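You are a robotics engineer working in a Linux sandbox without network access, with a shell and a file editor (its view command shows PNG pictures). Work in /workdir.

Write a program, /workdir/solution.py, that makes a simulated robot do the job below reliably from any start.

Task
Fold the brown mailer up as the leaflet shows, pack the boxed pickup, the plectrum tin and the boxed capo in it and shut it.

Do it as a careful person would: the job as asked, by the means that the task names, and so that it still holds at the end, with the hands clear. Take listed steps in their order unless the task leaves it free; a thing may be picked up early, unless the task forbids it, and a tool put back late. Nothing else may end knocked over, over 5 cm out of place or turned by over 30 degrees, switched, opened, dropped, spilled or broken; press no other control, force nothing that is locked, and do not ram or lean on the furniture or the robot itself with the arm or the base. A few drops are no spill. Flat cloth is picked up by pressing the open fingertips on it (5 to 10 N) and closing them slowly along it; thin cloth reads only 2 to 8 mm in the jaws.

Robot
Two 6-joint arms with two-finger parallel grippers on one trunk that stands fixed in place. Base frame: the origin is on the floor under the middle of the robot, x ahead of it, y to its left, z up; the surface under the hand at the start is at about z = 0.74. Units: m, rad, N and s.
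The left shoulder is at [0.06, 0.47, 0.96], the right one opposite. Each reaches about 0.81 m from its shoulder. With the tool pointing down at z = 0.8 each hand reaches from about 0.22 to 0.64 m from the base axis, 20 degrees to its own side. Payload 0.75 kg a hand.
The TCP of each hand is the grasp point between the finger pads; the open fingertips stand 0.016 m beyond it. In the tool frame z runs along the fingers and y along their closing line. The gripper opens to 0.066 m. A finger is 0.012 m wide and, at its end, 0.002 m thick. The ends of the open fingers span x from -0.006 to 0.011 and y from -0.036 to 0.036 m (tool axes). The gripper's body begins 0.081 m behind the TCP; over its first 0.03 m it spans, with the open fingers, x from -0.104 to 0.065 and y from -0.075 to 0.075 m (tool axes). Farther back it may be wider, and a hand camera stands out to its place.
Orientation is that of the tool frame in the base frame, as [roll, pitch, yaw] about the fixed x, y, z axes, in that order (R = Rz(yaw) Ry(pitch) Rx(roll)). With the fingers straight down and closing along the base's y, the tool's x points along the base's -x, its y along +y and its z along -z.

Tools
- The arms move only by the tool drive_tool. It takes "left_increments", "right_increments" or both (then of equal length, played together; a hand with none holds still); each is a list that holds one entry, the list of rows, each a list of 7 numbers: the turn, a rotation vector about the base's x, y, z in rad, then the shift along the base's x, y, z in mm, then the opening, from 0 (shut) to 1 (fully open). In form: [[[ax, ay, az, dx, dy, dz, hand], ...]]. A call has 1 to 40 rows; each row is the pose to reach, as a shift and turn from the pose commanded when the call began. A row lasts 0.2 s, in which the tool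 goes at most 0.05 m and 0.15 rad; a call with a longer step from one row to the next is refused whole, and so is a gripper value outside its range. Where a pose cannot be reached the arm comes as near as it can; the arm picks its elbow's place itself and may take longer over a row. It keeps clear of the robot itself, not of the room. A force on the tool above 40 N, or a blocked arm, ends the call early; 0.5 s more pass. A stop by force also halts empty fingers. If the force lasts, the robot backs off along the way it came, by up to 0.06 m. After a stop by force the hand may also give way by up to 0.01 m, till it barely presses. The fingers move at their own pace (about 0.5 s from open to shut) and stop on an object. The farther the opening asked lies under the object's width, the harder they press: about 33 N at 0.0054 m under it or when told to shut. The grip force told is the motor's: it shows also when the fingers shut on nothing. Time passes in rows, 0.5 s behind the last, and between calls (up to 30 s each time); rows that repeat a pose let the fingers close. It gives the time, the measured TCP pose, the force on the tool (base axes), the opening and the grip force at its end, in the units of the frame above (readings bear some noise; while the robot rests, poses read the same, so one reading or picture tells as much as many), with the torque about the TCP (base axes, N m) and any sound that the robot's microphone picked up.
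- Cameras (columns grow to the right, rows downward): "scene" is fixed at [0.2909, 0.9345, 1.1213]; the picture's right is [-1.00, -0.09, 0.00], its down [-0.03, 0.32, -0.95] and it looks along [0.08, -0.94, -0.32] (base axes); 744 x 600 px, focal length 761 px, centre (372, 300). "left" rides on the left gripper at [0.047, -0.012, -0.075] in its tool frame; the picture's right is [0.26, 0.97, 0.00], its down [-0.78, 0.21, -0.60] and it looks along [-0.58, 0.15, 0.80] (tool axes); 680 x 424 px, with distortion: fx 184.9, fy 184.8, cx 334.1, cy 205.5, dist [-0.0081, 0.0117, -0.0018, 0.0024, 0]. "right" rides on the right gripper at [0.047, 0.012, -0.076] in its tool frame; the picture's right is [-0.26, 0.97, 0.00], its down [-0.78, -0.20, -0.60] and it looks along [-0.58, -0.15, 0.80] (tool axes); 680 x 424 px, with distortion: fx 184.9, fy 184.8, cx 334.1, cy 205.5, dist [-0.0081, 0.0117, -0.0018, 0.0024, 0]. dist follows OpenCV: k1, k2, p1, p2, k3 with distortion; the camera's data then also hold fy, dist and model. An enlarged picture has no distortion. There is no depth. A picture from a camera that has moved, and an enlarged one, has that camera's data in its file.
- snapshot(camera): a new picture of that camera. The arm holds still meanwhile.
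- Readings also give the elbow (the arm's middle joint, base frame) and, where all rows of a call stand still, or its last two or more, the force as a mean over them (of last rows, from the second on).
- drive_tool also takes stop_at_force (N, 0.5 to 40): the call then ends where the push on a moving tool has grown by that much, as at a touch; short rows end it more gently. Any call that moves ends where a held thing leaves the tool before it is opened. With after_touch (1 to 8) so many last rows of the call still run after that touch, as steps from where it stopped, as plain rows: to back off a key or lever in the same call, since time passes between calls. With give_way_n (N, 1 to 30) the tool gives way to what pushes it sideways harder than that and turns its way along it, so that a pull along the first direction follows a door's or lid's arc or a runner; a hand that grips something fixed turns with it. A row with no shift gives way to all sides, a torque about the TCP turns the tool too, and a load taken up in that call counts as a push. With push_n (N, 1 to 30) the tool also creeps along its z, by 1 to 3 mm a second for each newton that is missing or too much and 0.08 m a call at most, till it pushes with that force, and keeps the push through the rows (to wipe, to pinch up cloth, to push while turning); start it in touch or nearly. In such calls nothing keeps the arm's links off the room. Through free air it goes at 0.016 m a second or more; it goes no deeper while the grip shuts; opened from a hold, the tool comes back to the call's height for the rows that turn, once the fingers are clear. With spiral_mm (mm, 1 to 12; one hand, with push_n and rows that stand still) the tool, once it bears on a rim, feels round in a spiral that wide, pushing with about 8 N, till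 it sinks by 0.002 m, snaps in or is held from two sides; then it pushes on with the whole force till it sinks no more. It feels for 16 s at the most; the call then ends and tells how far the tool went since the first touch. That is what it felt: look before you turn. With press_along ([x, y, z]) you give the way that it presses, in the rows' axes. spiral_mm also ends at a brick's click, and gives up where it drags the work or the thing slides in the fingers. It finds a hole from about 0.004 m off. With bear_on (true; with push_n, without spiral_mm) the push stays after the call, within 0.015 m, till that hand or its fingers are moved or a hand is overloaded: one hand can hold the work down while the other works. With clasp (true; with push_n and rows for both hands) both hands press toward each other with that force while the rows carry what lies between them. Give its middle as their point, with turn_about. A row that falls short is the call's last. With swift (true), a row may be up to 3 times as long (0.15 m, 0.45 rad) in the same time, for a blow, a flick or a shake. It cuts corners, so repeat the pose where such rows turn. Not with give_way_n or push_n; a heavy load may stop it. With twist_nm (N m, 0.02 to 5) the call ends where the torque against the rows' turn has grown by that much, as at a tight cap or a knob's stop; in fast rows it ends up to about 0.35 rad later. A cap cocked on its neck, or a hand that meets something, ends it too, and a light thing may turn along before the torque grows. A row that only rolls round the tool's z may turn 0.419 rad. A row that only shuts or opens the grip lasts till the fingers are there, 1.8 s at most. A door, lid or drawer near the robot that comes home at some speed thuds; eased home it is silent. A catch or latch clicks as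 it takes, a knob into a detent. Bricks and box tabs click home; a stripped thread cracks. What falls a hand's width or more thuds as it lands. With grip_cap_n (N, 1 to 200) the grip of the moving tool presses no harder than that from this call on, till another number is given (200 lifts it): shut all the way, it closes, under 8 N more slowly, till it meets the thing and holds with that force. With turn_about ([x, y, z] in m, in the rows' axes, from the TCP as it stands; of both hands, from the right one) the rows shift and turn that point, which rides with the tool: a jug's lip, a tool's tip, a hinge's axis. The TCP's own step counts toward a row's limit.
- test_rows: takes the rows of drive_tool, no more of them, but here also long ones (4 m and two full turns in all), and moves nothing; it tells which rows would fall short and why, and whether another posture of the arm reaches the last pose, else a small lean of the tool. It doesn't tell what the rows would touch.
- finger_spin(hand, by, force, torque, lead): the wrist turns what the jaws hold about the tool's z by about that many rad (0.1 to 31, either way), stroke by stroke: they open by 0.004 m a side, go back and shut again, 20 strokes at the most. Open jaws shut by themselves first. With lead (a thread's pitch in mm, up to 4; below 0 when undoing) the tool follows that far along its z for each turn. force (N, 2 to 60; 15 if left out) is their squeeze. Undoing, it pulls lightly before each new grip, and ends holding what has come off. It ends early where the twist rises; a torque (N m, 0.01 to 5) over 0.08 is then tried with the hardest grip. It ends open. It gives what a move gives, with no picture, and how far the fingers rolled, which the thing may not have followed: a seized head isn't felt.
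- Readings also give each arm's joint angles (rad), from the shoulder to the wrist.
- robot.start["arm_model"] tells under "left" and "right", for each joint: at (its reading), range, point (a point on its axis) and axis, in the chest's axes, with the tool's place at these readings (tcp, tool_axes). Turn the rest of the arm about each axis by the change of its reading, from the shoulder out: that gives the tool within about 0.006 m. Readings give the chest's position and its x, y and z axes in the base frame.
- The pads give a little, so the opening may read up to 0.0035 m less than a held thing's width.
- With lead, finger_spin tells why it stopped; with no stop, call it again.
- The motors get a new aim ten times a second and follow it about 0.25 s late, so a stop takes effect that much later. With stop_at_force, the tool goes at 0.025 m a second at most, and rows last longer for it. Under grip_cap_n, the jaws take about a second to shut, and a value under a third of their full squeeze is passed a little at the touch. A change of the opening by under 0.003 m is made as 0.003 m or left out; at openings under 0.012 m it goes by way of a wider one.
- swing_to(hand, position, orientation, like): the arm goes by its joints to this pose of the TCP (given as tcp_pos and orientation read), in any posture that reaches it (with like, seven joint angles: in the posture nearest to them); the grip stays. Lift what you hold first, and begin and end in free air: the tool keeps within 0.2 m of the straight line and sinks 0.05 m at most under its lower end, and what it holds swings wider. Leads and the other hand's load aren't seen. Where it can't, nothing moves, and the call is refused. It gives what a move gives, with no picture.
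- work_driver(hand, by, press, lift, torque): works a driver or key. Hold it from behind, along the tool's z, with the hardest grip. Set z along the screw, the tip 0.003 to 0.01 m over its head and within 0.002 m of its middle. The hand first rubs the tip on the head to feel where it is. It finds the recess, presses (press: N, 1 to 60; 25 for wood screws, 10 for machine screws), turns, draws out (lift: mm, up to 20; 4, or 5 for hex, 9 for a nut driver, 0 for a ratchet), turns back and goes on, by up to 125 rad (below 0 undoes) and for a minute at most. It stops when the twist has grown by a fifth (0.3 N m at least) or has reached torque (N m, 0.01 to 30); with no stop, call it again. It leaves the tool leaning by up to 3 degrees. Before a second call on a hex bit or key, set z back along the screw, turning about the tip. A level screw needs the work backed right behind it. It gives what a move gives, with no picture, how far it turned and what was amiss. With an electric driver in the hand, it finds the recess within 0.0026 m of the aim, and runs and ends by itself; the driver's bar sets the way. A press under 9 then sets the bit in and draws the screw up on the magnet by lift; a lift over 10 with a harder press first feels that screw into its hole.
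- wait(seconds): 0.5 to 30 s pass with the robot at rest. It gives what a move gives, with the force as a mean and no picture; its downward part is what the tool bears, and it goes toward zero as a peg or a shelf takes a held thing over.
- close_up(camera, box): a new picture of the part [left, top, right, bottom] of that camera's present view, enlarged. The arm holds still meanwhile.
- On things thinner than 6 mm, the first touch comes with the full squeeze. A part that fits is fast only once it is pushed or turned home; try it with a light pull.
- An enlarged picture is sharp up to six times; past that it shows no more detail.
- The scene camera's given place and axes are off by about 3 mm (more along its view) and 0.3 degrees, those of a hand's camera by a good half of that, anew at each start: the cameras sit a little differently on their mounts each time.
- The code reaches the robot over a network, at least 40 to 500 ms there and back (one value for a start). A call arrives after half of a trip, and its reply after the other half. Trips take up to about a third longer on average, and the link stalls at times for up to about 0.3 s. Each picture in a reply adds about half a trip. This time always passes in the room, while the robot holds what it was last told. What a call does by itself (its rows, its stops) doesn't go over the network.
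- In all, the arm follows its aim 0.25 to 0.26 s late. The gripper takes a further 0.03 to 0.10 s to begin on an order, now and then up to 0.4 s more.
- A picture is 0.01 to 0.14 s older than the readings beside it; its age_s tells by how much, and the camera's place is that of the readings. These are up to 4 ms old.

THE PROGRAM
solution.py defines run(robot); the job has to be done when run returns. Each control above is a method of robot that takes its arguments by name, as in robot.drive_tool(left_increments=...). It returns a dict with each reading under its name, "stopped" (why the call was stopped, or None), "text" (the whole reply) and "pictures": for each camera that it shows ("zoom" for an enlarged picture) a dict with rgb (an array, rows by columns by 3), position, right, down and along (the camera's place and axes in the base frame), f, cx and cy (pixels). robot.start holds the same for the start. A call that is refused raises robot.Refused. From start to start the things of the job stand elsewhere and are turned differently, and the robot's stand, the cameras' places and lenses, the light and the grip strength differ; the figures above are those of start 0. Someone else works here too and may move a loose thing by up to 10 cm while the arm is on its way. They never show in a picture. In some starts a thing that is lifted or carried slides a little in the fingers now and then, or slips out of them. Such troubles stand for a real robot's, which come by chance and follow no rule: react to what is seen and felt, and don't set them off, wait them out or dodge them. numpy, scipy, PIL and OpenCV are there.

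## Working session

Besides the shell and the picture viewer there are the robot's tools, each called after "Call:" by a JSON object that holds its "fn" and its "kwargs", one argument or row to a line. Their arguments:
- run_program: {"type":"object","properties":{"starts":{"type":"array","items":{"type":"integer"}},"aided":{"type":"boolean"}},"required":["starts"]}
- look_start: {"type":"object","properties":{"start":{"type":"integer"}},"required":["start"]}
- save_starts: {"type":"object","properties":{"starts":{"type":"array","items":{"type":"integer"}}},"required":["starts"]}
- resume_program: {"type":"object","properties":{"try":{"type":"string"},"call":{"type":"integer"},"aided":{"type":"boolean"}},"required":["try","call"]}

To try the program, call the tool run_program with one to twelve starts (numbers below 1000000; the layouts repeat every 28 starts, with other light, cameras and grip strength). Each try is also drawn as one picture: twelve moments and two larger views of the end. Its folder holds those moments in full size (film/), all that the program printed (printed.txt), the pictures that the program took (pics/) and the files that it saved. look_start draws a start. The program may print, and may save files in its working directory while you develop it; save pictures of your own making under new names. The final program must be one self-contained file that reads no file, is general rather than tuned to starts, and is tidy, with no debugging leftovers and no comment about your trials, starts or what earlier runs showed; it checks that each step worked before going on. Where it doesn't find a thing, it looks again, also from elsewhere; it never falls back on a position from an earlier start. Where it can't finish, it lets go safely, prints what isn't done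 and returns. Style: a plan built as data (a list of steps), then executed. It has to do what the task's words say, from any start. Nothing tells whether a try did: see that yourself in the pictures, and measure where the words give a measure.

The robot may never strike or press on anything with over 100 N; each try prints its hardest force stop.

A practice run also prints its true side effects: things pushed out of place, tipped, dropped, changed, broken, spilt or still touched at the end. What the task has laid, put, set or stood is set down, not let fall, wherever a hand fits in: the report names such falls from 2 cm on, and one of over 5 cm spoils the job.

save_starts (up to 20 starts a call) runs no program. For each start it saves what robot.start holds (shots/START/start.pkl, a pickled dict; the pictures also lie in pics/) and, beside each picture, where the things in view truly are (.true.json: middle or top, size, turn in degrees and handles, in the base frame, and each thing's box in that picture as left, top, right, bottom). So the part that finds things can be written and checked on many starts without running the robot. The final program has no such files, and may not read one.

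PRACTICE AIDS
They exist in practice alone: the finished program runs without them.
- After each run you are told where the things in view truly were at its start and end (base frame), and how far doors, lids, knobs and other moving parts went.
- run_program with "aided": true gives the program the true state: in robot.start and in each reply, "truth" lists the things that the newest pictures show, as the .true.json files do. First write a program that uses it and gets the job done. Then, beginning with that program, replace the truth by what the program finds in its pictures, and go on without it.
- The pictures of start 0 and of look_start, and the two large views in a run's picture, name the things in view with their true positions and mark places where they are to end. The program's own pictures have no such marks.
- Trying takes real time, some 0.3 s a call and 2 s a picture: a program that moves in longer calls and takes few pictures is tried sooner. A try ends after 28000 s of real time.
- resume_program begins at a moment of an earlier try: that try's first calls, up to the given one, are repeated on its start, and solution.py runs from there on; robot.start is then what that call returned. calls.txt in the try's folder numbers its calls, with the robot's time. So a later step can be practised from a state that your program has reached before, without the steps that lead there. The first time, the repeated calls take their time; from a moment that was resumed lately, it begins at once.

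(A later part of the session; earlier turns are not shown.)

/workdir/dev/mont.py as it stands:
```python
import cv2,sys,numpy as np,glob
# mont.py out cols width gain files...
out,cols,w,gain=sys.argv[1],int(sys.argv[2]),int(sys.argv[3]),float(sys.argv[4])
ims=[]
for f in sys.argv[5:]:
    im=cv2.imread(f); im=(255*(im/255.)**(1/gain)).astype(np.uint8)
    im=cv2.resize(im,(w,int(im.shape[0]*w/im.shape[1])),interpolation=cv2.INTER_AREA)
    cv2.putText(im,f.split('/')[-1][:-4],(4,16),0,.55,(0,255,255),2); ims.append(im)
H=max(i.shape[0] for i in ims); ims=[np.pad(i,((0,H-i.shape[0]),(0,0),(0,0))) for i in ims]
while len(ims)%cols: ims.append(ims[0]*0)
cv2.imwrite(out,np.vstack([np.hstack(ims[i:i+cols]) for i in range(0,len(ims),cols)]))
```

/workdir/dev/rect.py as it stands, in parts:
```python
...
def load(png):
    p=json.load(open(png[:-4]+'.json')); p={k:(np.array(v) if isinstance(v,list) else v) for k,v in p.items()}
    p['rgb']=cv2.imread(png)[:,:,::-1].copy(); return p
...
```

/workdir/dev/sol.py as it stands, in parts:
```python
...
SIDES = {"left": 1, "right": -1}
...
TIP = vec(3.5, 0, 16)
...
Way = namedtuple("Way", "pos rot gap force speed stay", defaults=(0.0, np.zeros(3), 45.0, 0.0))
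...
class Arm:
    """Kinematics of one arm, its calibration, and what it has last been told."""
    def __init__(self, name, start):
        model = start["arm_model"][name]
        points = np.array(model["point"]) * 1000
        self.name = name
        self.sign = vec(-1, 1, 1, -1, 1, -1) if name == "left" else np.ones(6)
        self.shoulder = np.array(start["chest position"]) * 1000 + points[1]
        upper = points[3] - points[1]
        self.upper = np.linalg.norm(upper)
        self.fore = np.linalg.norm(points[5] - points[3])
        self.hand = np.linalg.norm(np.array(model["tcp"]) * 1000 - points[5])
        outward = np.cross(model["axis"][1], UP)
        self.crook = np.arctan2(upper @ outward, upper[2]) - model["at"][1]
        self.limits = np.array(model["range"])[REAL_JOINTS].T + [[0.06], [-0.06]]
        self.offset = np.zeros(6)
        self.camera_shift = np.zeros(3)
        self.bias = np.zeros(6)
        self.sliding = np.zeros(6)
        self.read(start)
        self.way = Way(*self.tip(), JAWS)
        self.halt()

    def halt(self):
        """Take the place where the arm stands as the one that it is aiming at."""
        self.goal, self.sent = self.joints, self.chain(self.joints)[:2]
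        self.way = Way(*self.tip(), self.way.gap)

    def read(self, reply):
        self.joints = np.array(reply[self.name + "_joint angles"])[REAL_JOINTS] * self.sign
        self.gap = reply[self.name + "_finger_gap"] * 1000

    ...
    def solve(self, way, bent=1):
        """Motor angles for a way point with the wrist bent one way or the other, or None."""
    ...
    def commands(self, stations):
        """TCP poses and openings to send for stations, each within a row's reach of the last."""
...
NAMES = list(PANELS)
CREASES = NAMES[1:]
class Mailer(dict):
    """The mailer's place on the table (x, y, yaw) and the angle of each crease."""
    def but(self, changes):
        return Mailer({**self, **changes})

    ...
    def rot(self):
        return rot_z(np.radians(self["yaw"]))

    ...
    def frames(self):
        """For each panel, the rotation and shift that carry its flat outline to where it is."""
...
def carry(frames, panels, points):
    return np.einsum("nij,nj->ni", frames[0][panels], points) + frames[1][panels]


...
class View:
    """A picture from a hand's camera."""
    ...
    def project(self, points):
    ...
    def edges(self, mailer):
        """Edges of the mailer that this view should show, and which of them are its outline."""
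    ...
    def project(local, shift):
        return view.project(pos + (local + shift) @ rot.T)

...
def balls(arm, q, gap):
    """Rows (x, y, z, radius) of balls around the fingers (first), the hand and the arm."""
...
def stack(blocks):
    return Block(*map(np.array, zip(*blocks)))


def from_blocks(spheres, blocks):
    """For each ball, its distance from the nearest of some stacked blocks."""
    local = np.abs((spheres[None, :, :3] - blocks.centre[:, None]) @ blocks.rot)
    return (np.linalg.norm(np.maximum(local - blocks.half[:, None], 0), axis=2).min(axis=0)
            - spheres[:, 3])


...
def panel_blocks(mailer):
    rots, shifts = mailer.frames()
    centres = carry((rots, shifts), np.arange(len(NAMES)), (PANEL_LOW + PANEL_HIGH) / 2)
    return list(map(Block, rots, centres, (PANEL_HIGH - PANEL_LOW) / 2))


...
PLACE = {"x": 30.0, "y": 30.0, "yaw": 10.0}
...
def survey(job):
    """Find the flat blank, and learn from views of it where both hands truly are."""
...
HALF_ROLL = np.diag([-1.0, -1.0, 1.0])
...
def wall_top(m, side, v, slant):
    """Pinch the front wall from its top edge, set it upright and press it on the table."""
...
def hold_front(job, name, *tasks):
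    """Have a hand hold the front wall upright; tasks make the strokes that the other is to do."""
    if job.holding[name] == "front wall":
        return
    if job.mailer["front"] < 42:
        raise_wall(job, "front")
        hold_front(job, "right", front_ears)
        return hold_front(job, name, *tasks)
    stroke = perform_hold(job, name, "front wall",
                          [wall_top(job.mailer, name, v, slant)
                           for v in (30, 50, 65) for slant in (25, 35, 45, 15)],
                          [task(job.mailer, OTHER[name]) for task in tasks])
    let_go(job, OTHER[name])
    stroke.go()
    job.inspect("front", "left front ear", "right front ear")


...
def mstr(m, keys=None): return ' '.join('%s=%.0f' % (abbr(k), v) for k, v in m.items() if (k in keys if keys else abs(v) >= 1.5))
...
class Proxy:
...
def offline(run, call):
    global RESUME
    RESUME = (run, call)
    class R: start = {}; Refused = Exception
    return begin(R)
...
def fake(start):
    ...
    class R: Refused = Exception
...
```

View /workdir/runs/073_start0/film.png

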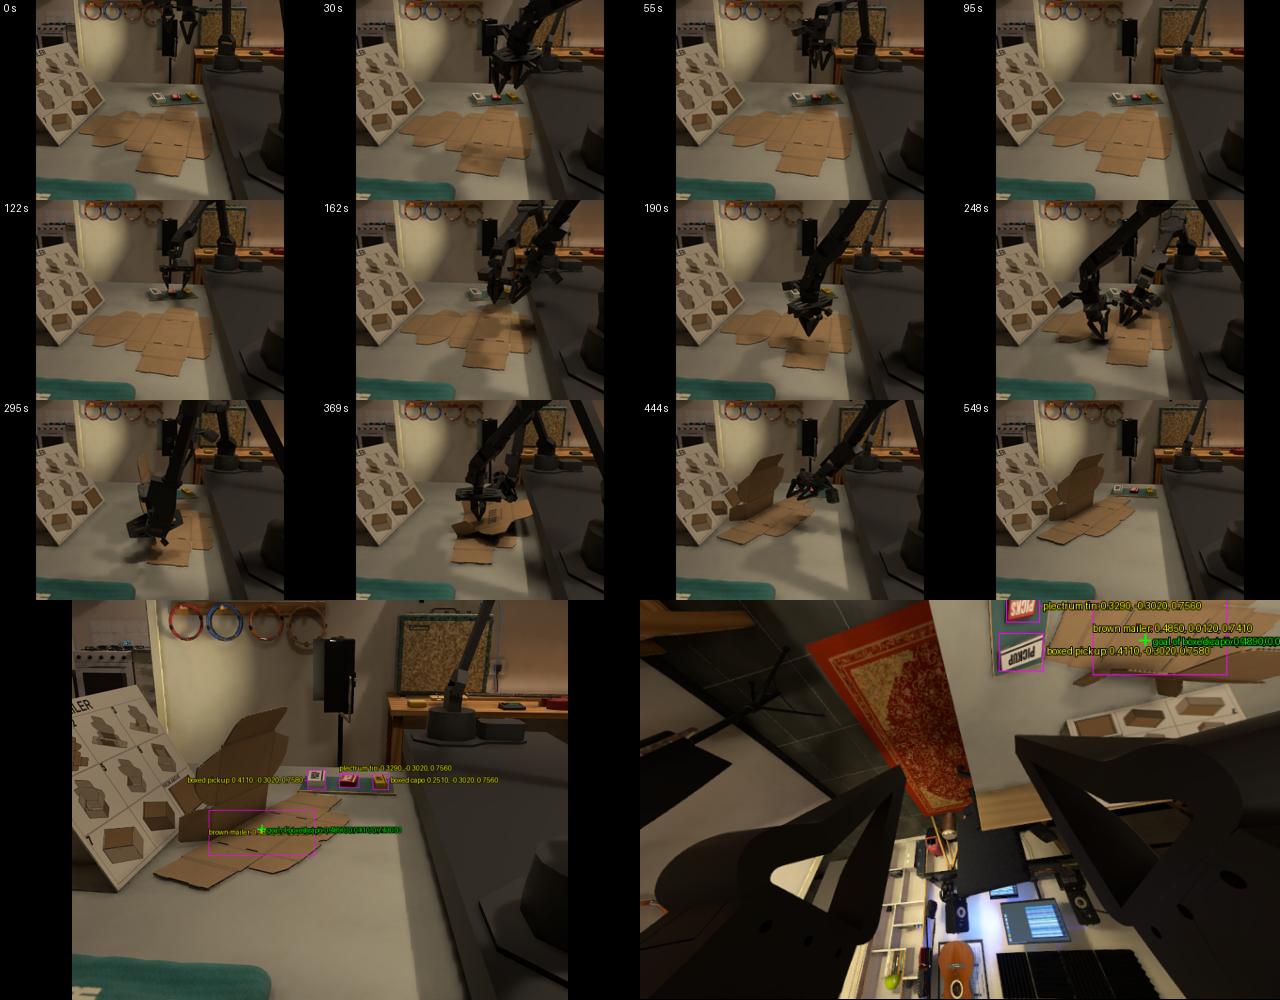

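```bash
cd /workdir; cat > dev/obs.py <<'E'
import sys,glob,pickle; sys.path.insert(0,'/workdir/dev')
from sol import *
def show(run,a=0,b=9999):
    for f in sorted(glob.glob(f'/workdir/runs/{run}/obs_*.pkl')):
        n=int(f[-8:-4])
        if a<=n<=b:
            d=pickle.load(open(f,'rb')); print(n,d['kind'],''.join(v['name'][0] for v in d['views']),mstr({k:v for k,v in d['true'].items() if k in d['fresh']}))
if __name__=='__main__': show(sys.argv[1],*map(int,sys.argv[2:]))
E
python3 dev/obs.py 073_start0 110 145; python3 dev/obs.py 073_start19 124 160; sed -n '113,142p' runs/073_start0/calls.txt | tr '\n' ';'; ls runs/073_start0/pics | sed -n '1,200p' | grep png | tail -32 | tr '\n' ' '; ls runs/073_start0/film
```

```text
113 inspect rrr x=316 y=102 yaw=-2 back=79 LBE=20
116 confirm r x=316 y=102 yaw=-2 back=79 LBE=20
124 confirm l x=373 y=102 z=2 RBE=-18 back=144 RW=2 LBE=-20 lid=10
142 inspect rrl x=485 y=12 yaw=-22 RBE=-40 back=99 LBE=-38 lid=3 tuck=25
126 inspect rrr x=315 y=93 yaw=4 back=78 LBE=21
131 confirm r x=314 y=93 yaw=4 back=78 LBE=21
139 confirm l x=366 y=101 yaw=2 z=3 back=143 RBE=-15 LBE=-17 lid=11 RW=4
160 inspect rll x=386 y=105 back=88 RBE=-40 LBE=-40
113 312.0 s drive_tool;114 317.7 s drive_tool;115 318.7 s drive_tool;116 318.7 s snapshot;117 322.4 s drive_tool;118 325.6 s drive_tool;119 331.4 s drive_tool;120 340.0 s drive_tool;121 342.0 s drive_tool;122 346.2 s drive_tool;123 347.2 s drive_tool;124 347.3 s snapshot;125 349.3 s drive_tool;126 351.7 s drive_tool;127 360.4 s drive_tool;128 368.9 s drive_tool;129 377.5 s drive_tool;130 385.5 s drive_tool;131 387.9 s drive_tool;132 389.7 s drive_tool;133 393.5 s drive_tool;134 401.5 s drive_tool;135 406.8 s drive_tool;136 406.9 s snapshot;137 413.9 s drive_tool;138 414.0 s snapshot;139 420.9 s drive_tool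;140 427.5 s drive_tool;141 427.6 s snapshot;142 433.6 s drive_tool;088_right.png 092_left.png 095_right.png 099_left.png 101_left.png 105_right.png 110_right.png 114_left.png 119_left.png 121_left.png 124_left.png 128_left.png 135_right.png 137_right.png 140_right.png 145_right.png 154_left.png 169_right.png 172_right.png 175_left.png 181_left.png 184_right.png 186_right.png 192_right.png 194_right.png 196_right.png 202_left.png 205_right.png 207_right.png 212_left.png 216_right.png 218_right.png 00_0s.png
01_30s.png
02_55s.png
03_95s.png
04_122s.png
05_162s.png
06_190s.png
07_248s.png
08_295s.png
09_369s.png
10_444s.png
11_549s.png
```

```bash
cd /workdir; python3 dev/mont.py dev/m.png 2 740 0.6 runs/073_start0/film/09_369s.png runs/073_start0/film/10_444s.png runs/073_start0/pics/128_left.png runs/073_start19/pics/$(ls runs/073_start19/pics | grep left.png | awk -F_ '$1>135' | head -1); ls runs/073_start19/film | tr '\n' ' '; ls runs/073_start19/pics | grep png | sed -n '38,52p' | tr '\n' ' '
```

```text
00_0s.png 01_48s.png 02_98s.png 03_170s.png 04_247s.png 05_347s.png 06_497s.png 07_700s.png 08_908s.png 09_1129s.png 10_1322s.png 11_1505s.png 118_left.png 120_left.png 124_right.png 128_right.png 133_left.png 138_left.png 140_left.png 143_left.png 147_left.png 153_right.png 156_right.png 158_right.png 165_right.png 174_left.png 192_right.png 
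```

View /workdir/dev/m.png

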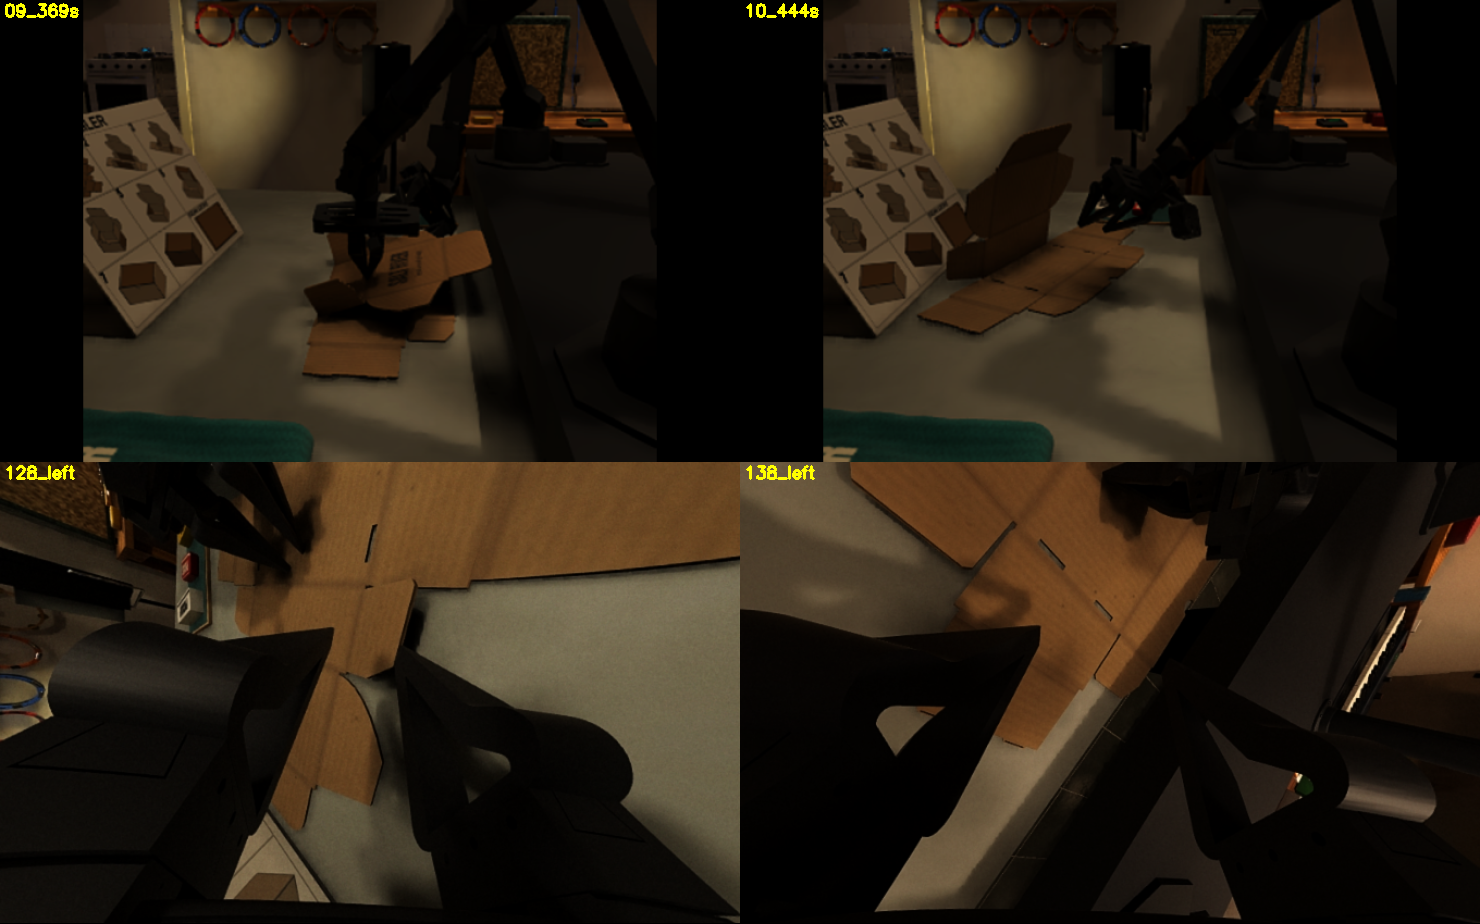

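```bash
cd /workdir; sed -n '139,160p' runs/073_start19/calls.txt | tr '\n' ';'; echo; sed -n '305,318p' runs/073_start19/calls.txt | tr '\n' ';'; ls runs/073_start0 runs/073_start10| tr '\n' ' '; cat runs/073_start10/printed.txt | head -3; head -21 runs/073_start10/calls.txt | tr '\n' ';'
```

```text
139 422.4 s snapshot;140 424.6 s drive_tool;141 427.2 s drive_tool;142 436.2 s drive_tool;143 445.0 s drive_tool;144 453.9 s drive_tool;145 462.1 s drive_tool;146 464.8 s drive_tool;147 466.8 s drive_tool;148 470.9 s drive_tool;149 479.2 s drive_tool;150 483.9 s drive_tool;151 486.6 s swing_to;152 495.6 s drive_tool;153 497.5 s drive_tool;154 497.8 s snapshot;155 505.2 s drive_tool;156 513.1 s drive_tool;157 513.4 s snapshot;158 520.5 s drive_tool;159 520.8 s snapshot;160 525.5 s drive_tool;
305 1104.9 s drive_tool;306 1106.1 s drive_tool;307 1106.5 s snapshot;308 1108.3 s drive_tool;309 1113.3 s drive_tool;310 1115.5 s drive_tool;311 1120.5 s drive_tool;312 1129.4 s drive_tool;313 1136.3 s drive_tool;314 1141.6 s drive_tool;315 1145.6 s drive_tool;316 1147.9 s drive_tool;317 1151.5 s drive_tool;318 1157.4 s drive_tool;runs/073_start0: calls.txt cp_142.pkl cp_181.pkl cp_39.pkl cp_44.pkl cp_53.pkl cp_83.pkl film film.png log.txt obs_0044.pkl obs_0047.pkl obs_0053.pkl obs_0056.pkl obs_0059.pkl obs_0069.pkl obs_0071.pkl obs_0074.pkl obs_0083.pkl obs_0086.pkl obs_0090.pkl obs_0099.pkl obs_0102.pkl obs_0113.pkl obs_0116.pkl obs_0124.pkl obs_0142.pkl obs_0152.pkl obs_0161.pkl obs_0171.pkl obs_0181.pkl pics printed.txt solution.py  runs/073_start10: calls.txt film film.png pics printed.txt solution.py find the mailer: the left arm did not get where it was sent
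    recover(job)
    ~~~~~~~^^^^^
1 1.6 s swing_to;2 3.6 s swing_to;3 6.8 s drive_tool;4 6.9 s snapshot;5 9.9 s drive_tool;6 10.0 s snapshot;7 16.0 s drive_tool;8 16.1 s snapshot;9 19.0 s drive_tool;10 19.0 s snapshot;11 23.5 s drive_tool;12 23.6 s snapshot;13 28.0 s drive_tool;14 28.1 s snapshot;15 37.1 s drive_tool;16 38.1 s drive_tool;17 38.1 s snapshot;18 40.9 s drive_tool;19 41.0 s snapshot;20 44.8 s drive_tool;21 45.6 s swing_to;
```

```bash
cd /workdir; cat >> dev/obs.py <<'E'
def load(run,n):
    d=pickle.load(open(f'/workdir/runs/{run}/obs_{n:04d}.pkl','rb'))
    st=pickle.load(open(sorted(glob.glob(f'/workdir/runs/{run}/cp_*.pkl'))[0],'rb'))['pics']
    arms={k:Arm(k,st) for k in SIDES}
    for k,a in arms.items(): a.offset,a.camera_shift=d['calib'][k]
    V=[]
    for r in d['views']:
        a=arms[r['name']]; a.joints=r['joints']; a.gap=r['gap']; p=dict(r['picture']); p['rgb']=cv2.imdecode(p['rgb'],1)
        V.append(View(p,a,r['hidden'])); V[-1].raw=p['rgb']
    d['V']=V; d['arms']=arms; d['prior']=Mailer(d['prior']); t=d['true']
    d['T']=d['prior'].but({k:t[k] for k in CREASES if k in d['fresh']}).but({k:t[k]+(d['gauge'] or {}).get(k,0) for k in PLACE if k in d['fresh']})
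    return d
def draw(v,*ms,gamma=.7):
    im=np.ascontiguousarray((255*(v.raw/255.)**gamma).astype(np.uint8)[:,:,::-1])
    for m,c in zip(ms,((0,255,0),(0,0,255),(255,255,0))):
        pan,pts,_,ol=v.edges(m)
        for p in v.project(carry(m.frames(),pan,pts)): cv2.circle(im,tuple(np.int32(p.round())),1,c,-1)
    return im
def sheet(ims,cols=3,out='/workdir/dev/m.png'):
    ims=ims+[ims[0]*0]*(-len(ims)%cols); cv2.imwrite(out,np.vstack([np.hstack(ims[i:i+cols]) for i in range(0,len(ims),cols)]))
E
cd dev; python3 -c "
from obs import *
ims=[]
for n in (124,142):
    d=load('073_start0',n); ims+=[draw(v,d['T'],d['prior']) for v in d['V']]
sheet(ims,2)"
```

```text
(no output)
```

View /workdir/dev/m.png

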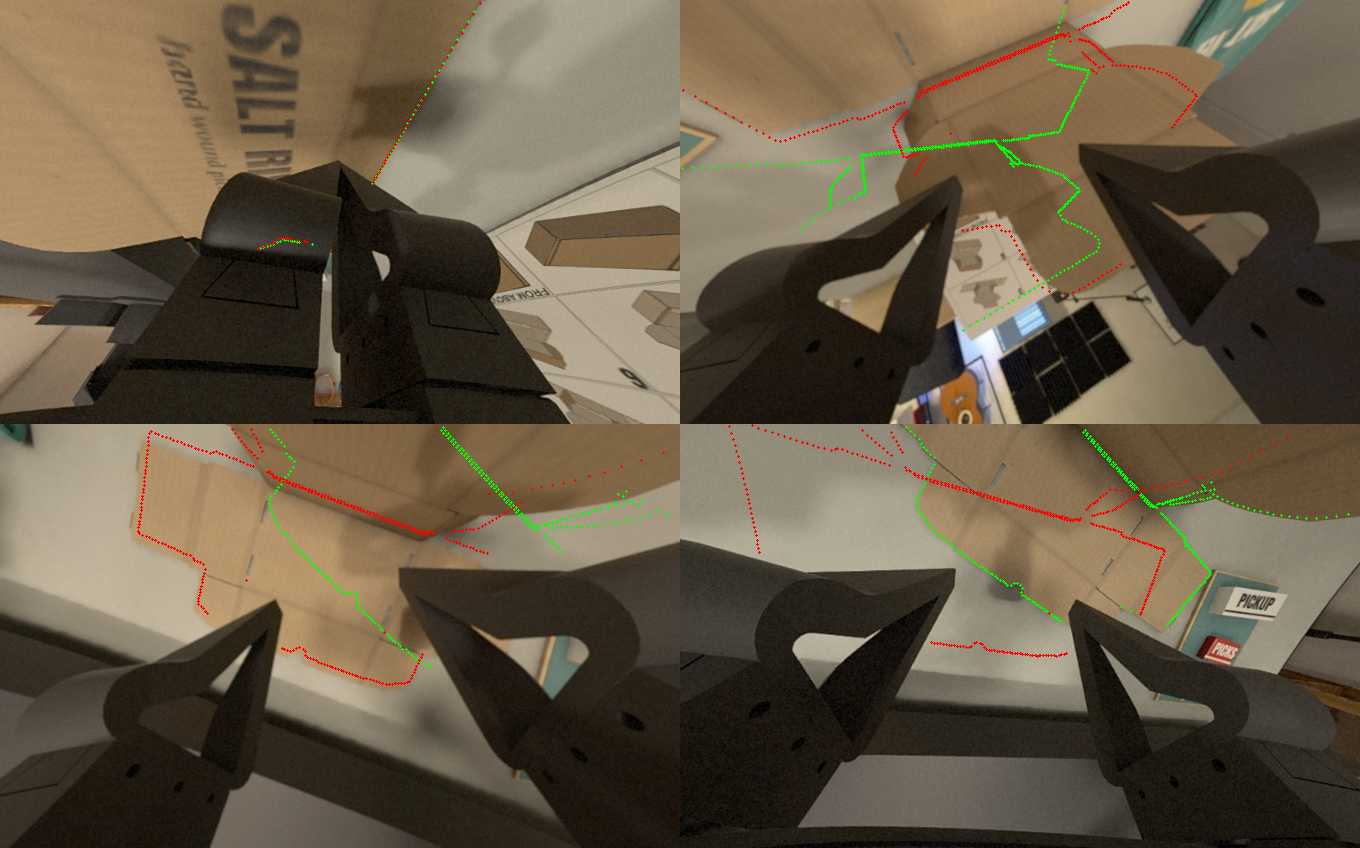

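```bash
cd /workdir; stat -c '%y %n' runs/073_start19/cp_39.pkl runs/073_start19/obs_0044.pkl runs/073_start19/obs_0413.pkl runs/073_start19/solution.py runs/073_start19/film.png runs/073_start0/film.png | cut -c12-19,36-; ls runs/073_start10/film | tail -3; cd dev; python3 -c "
from obs import *
ims=[]
d=load('073_start19',289); ims+=[draw(v,d['T']) for v in d['V']]
d=load('073_start19',342); ims+=[draw(v,d['T']) for v in d['V']][:2]
ims.append(cv2.resize(np.uint8(255*(cv2.imread(sorted(glob.glob('../runs/073_start10/film/*'))[-1])/255)**.6),(680,424)))
sheet(ims,2)"
```

```text
21:07:36 runs/073_start19/cp_39.pkl
21:07:46 runs/073_start19/obs_0044.pkl
21:35:13 runs/073_start19/obs_0413.pkl
21:06:08 runs/073_start19/solution.py
00:00:00 runs/073_start19/film.png
00:00:00 runs/073_start0/film.png
09_45s.png
10_45s.png
11_46s.png
```

View /workdir/dev/m.png

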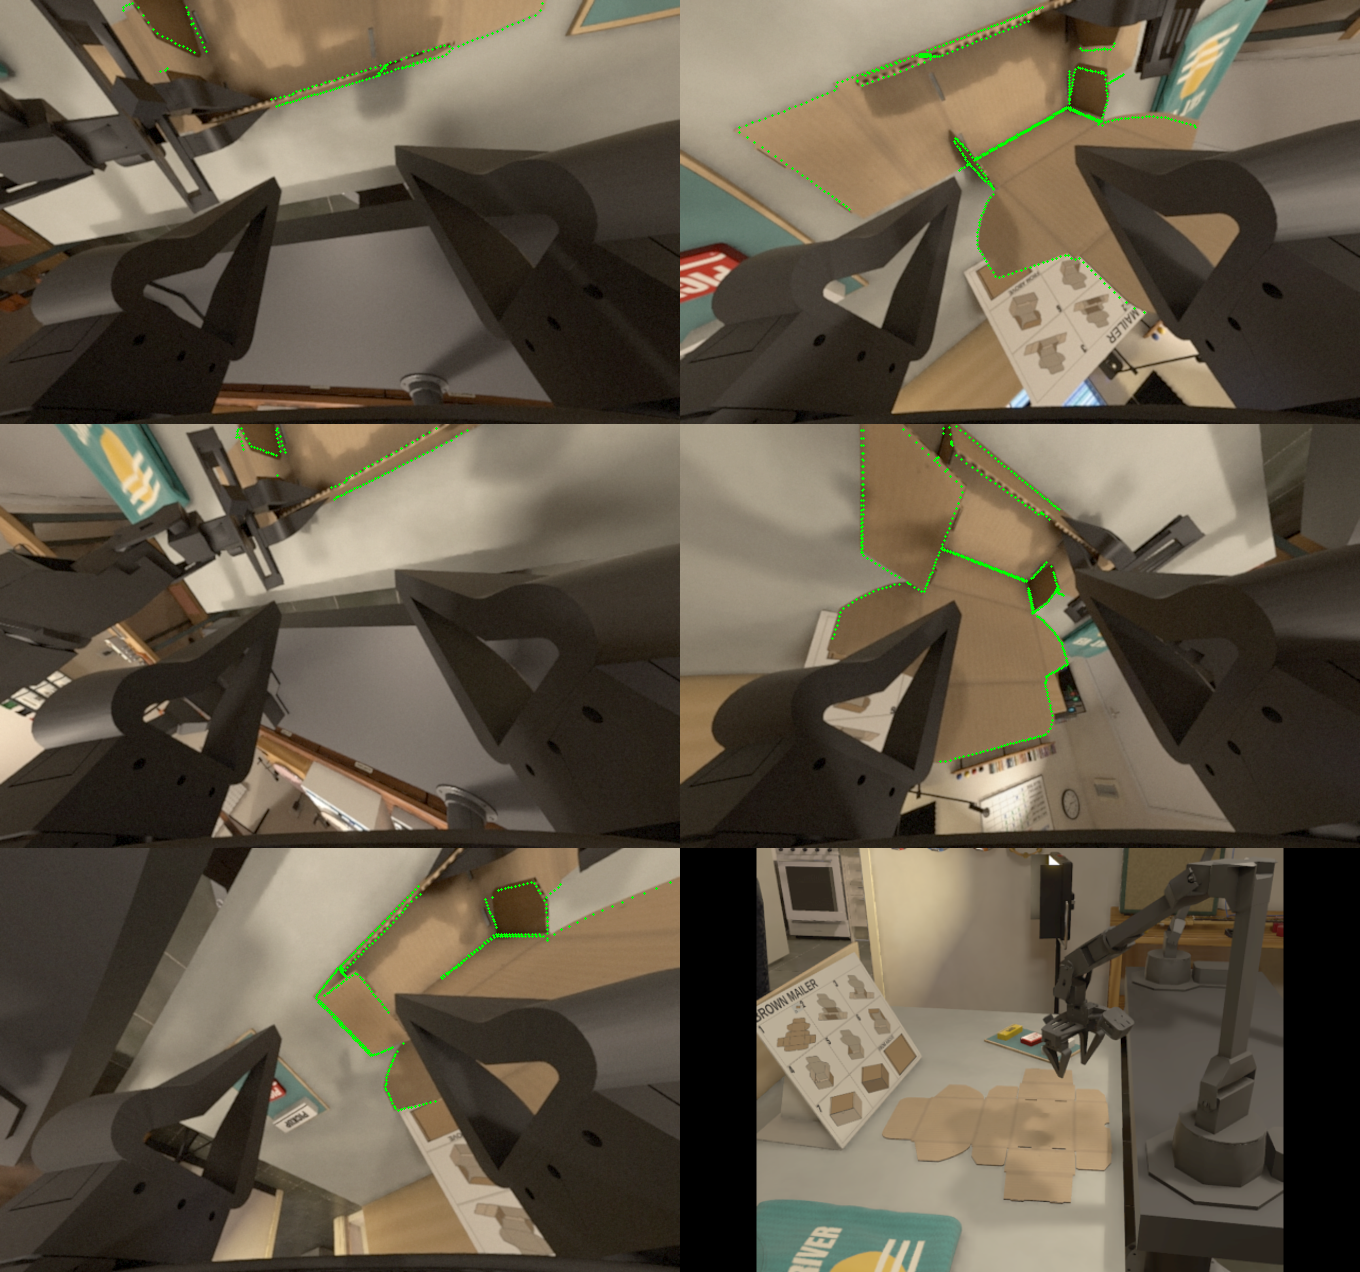

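```bash
cd /workdir/dev; cat > t8.py <<'E'
from obs import *
job=offline('073_start19',275); m=job.mailer
print(mstr(m))
ear=stack([panel_blocks(m.but({'front':90}))[NAMES.index('left front ear')]])
for v in (15,30,50):
  for sl in (15,25,35,45):
    out=[]
    for roll in (np.eye(3),HALF_ROLL):
        st=wall_top(m.but({'front':90}),'left',v,sl); r=[]
        for mo in (st[0],st[1],st[-1]):
            q=job.arms['left'].solve(mo.way._replace(rot=mo.way.rot@roll))
            r.append('--' if q is None else '%.0f#%d'%((d:=from_blocks(balls(job.arms['left'],q,mo.way.gap),ear)).min(),d.argmin()))
        out.append(' '.join(r))
    print(v,sl,out)
import json
for f in sorted(glob.glob('../runs/073_start10/pics/*_left.json'))[-2:]:
    j=json.load(open(f)); print({k:v for k,v in j.items() if k in('position','along','right')})
E
python3 t8.py
```

```text
front=88 back=84 lid=2 LFE=83 LBE=82 RBE=82 x=394 y=105
15 15 ['68#0 32#22 32#22', '67#10 43#15 41#15']
15 25 ['56#0 18#22 18#22', '53#11 31#15 29#15']
15 35 ['43#3 5#22 5#22', '38#11 19#15 17#15']
15 45 ['28#3 -1#22 -1#22', '23#11 9#15 7#15']
30 15 ['55#0 31#22 31#22', '54#9 32#15 30#15']
30 25 ['44#0 21#22 21#22', '43#9 20#15 18#15']
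30 35 ['33#0 14#22 13#7', '31#10 7#15 6#15']
30 45 ['21#1 3#7 2#7', '18#10 -4#15 -6#15']
50 15 ['41#0 23#5 21#5', '40#9 15#13 12#13']
50 25 ['31#0 15#5 12#5', '30#9 6#13 4#13']
50 35 ['21#0 6#7 4#5', '21#9 -2#13 -4#13']
50 45 ['13#0 -2#7 -3#5', '12#9 -7#13 -10#13']
{'position': [0.56, 0.3353, 0.9189], 'right': [0.7321, -0.6621, -0.1598], 'along': [-0.6788, -0.7289, -0.0892]}
{'position': [0.455, 0.3899, 0.9548], 'right': [0.6607, -0.6265, 0.4135], 'along': [-0.5977, -0.7723, -0.2153]}
```

```bash
cd /workdir/dev; cat > t8.py <<'E'
from obs import *
import json, sol
job=fake(10); job.mailer=None; job.things={}
pics=[f for f in sorted(glob.glob('../runs/073_start10/pics/*_left.json')) if '000_' not in f]
np.set_printoptions(precision=2)
def play(stations,rest=1):
    for n,p in stations.items():
        a=job.arms[n]; g=a.goal; po=a.commands(p); a.joints=a.goal; Q=np.array([q for q,_ in p]); print(n,len(po),a.goal,'min q4 %.2f'%Q[:,4].min(),'tip',a.way.pos.round())
job.rig.play=play
def swing(n,q): a=job.arms[n]; a.joints=a.goal=q; a.halt()
job.rig.swing=swing; job.rig.trim=lambda n:None
def snap(n):
    f=pics.pop(0); p=json.load(open(f)); p['rgb']=cv2.imread(f[:-4]+'png')[:,:,::-1].copy(); a=job.arms[n]
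    mo=job.cameras[n].mount; ax=np.stack([p[k] for k in('right','down','along')],1); u,_,vt=np.linalg.svd(ax@mo[1].T); R=u@vt; pos=np.array(p['position'])*1000-R@mo[0]
    off=a.offset; a.offset=off*0; q=a.solve(Way(pos+R@TIP,R)); a.offset=off; print('   read',q); a.joints=q
    return View(p,a)
job.snap=snap
try: survey(job)
except IndexError: pass
print(job.arms['left'].limits)
E
python3 t8.py
```

```text
left 10 [-0.68 -0.13  1.94 -0.3   1.12 -0.58] min q4 1.12 tip [300. 200. 990.]
   read [-0.67 -0.13  1.94 -0.3   1.12 -0.57]
left 11 [-0.66  0.11  1.8   0.1   1.21 -0.7 ] min q4 1.14 tip [368. 252. 931.]
   read [-0.66  0.11  1.8   0.1   1.21 -0.69]
left 30 [ 0.55  0.23  2.3  -0.79  1.22 -1.69] min q4 1.21 tip [332. 463. 854.]
   read [ 0.55  0.22  2.31 -0.79  1.22 -1.69]
left 26 [-0.07  0.51  1.38 -0.31  1.69 -2.48] min q4 1.28 tip [448. 369. 916.]
   read [-0.08  0.51  1.37 -0.31  1.7  -2.48]
left 31 [-1.43  0.23  2.03  0.55  1.47 -2.74] min q4 1.47 tip [201. 233. 890.]
   read [-1.44  0.23  2.04  0.56  1.47 -2.75]
left 27 [-0.34 -0.66  2.89 -0.55  0.44 -2.79] min q4 0.44 tip [237. 353. 869.]
   read [-0.51 -0.53  2.77 -0.39  0.59 -2.79]
left 58 [-0.18  0.87  0.85 -0.46  1.89  2.  ] min q4 0.47 tip [503. 295. 891.]
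   read [-0.18  0.9   0.89 -0.66  1.91  2.27]
left 21 [-0.02  0.18  1.92 -0.67  1.2   2.71] min q4 1.20 tip [419. 337. 919.]
   read NoneTraceback (most recent call last):
  File "/workdir/dev/t8.py", line 18, in <module>
    try: survey(job)
         ~~~~~~^^^^^
  File "/workdir/dev/sol.py", line 937, in survey
    views.append(job.view_from(name, q))
                 ~~~~~~~~~~~~~^^^^^^^^^
  File "/workdir/dev/sol.py", line 857, in view_from
    return self.snap(name)
           ~~~~~~~~~^^^^^^
  File "/workdir/dev/t8.py", line 16, in snap
    return View(p,a)
  File "/workdir/dev/sol.py", line 463, in __init__
    pos, rot = arm.chain(arm.joints)[:2]
               ~~~~~~~~~^^^^^^^^^^^^
  File "/workdir/dev/sol.py", line 145, in chain
    waist = rot_z(q[0])
                  ~^^^
TypeError: 'NoneType' object is not subscriptable
```

```bash
cd /workdir/dev; python3 - <<'E'
s=open('t8.py').read()
s=s.replace("off=a.offset; a.offset=off*0;","off=a.offset; a.offset=off*0; L=a.limits; a.limits=L*3+[[-1],[1]];").replace("a.offset=off; print","a.offset=off; a.limits=L; print")
open('t8.py','w').write(s)
E
python3 t8.py | tail -6; grep -n "range" ../start0/pics/*.json | head -1; python3 -c "
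import pickle; m=pickle.load(open('../shots/10/start.pkl','rb'))['arm_model']['left']; print(m['range'])"
```

```text
   read [-0.18  0.9   0.89 -0.66  1.91  2.27]
left 21 [-0.02  0.18  1.92 -0.67  1.2   2.71] min q4 1.20 tip [419. 337. 919.]
   read [-0.04  0.26  1.89 -0.79  1.34  3.04]
left 27 [-0.72 -0.1   2.34  0.09  0.64  2.63] min q4 0.64 tip [308. 269. 869.]
[[-2.99 -1.76  0.09 -2.99 -1.77 -2.99]
 [ 2.99  1.16  3.05  2.99  2.14  2.99]]
[[-3.05433, 3.05433], [-1.81514, 1.22173], [0.0, 0.0], [0.03491, 3.10669], [-3.05433, 3.05433], [-1.8326, 2.19911], [-3.05433, 3.05433]]
```

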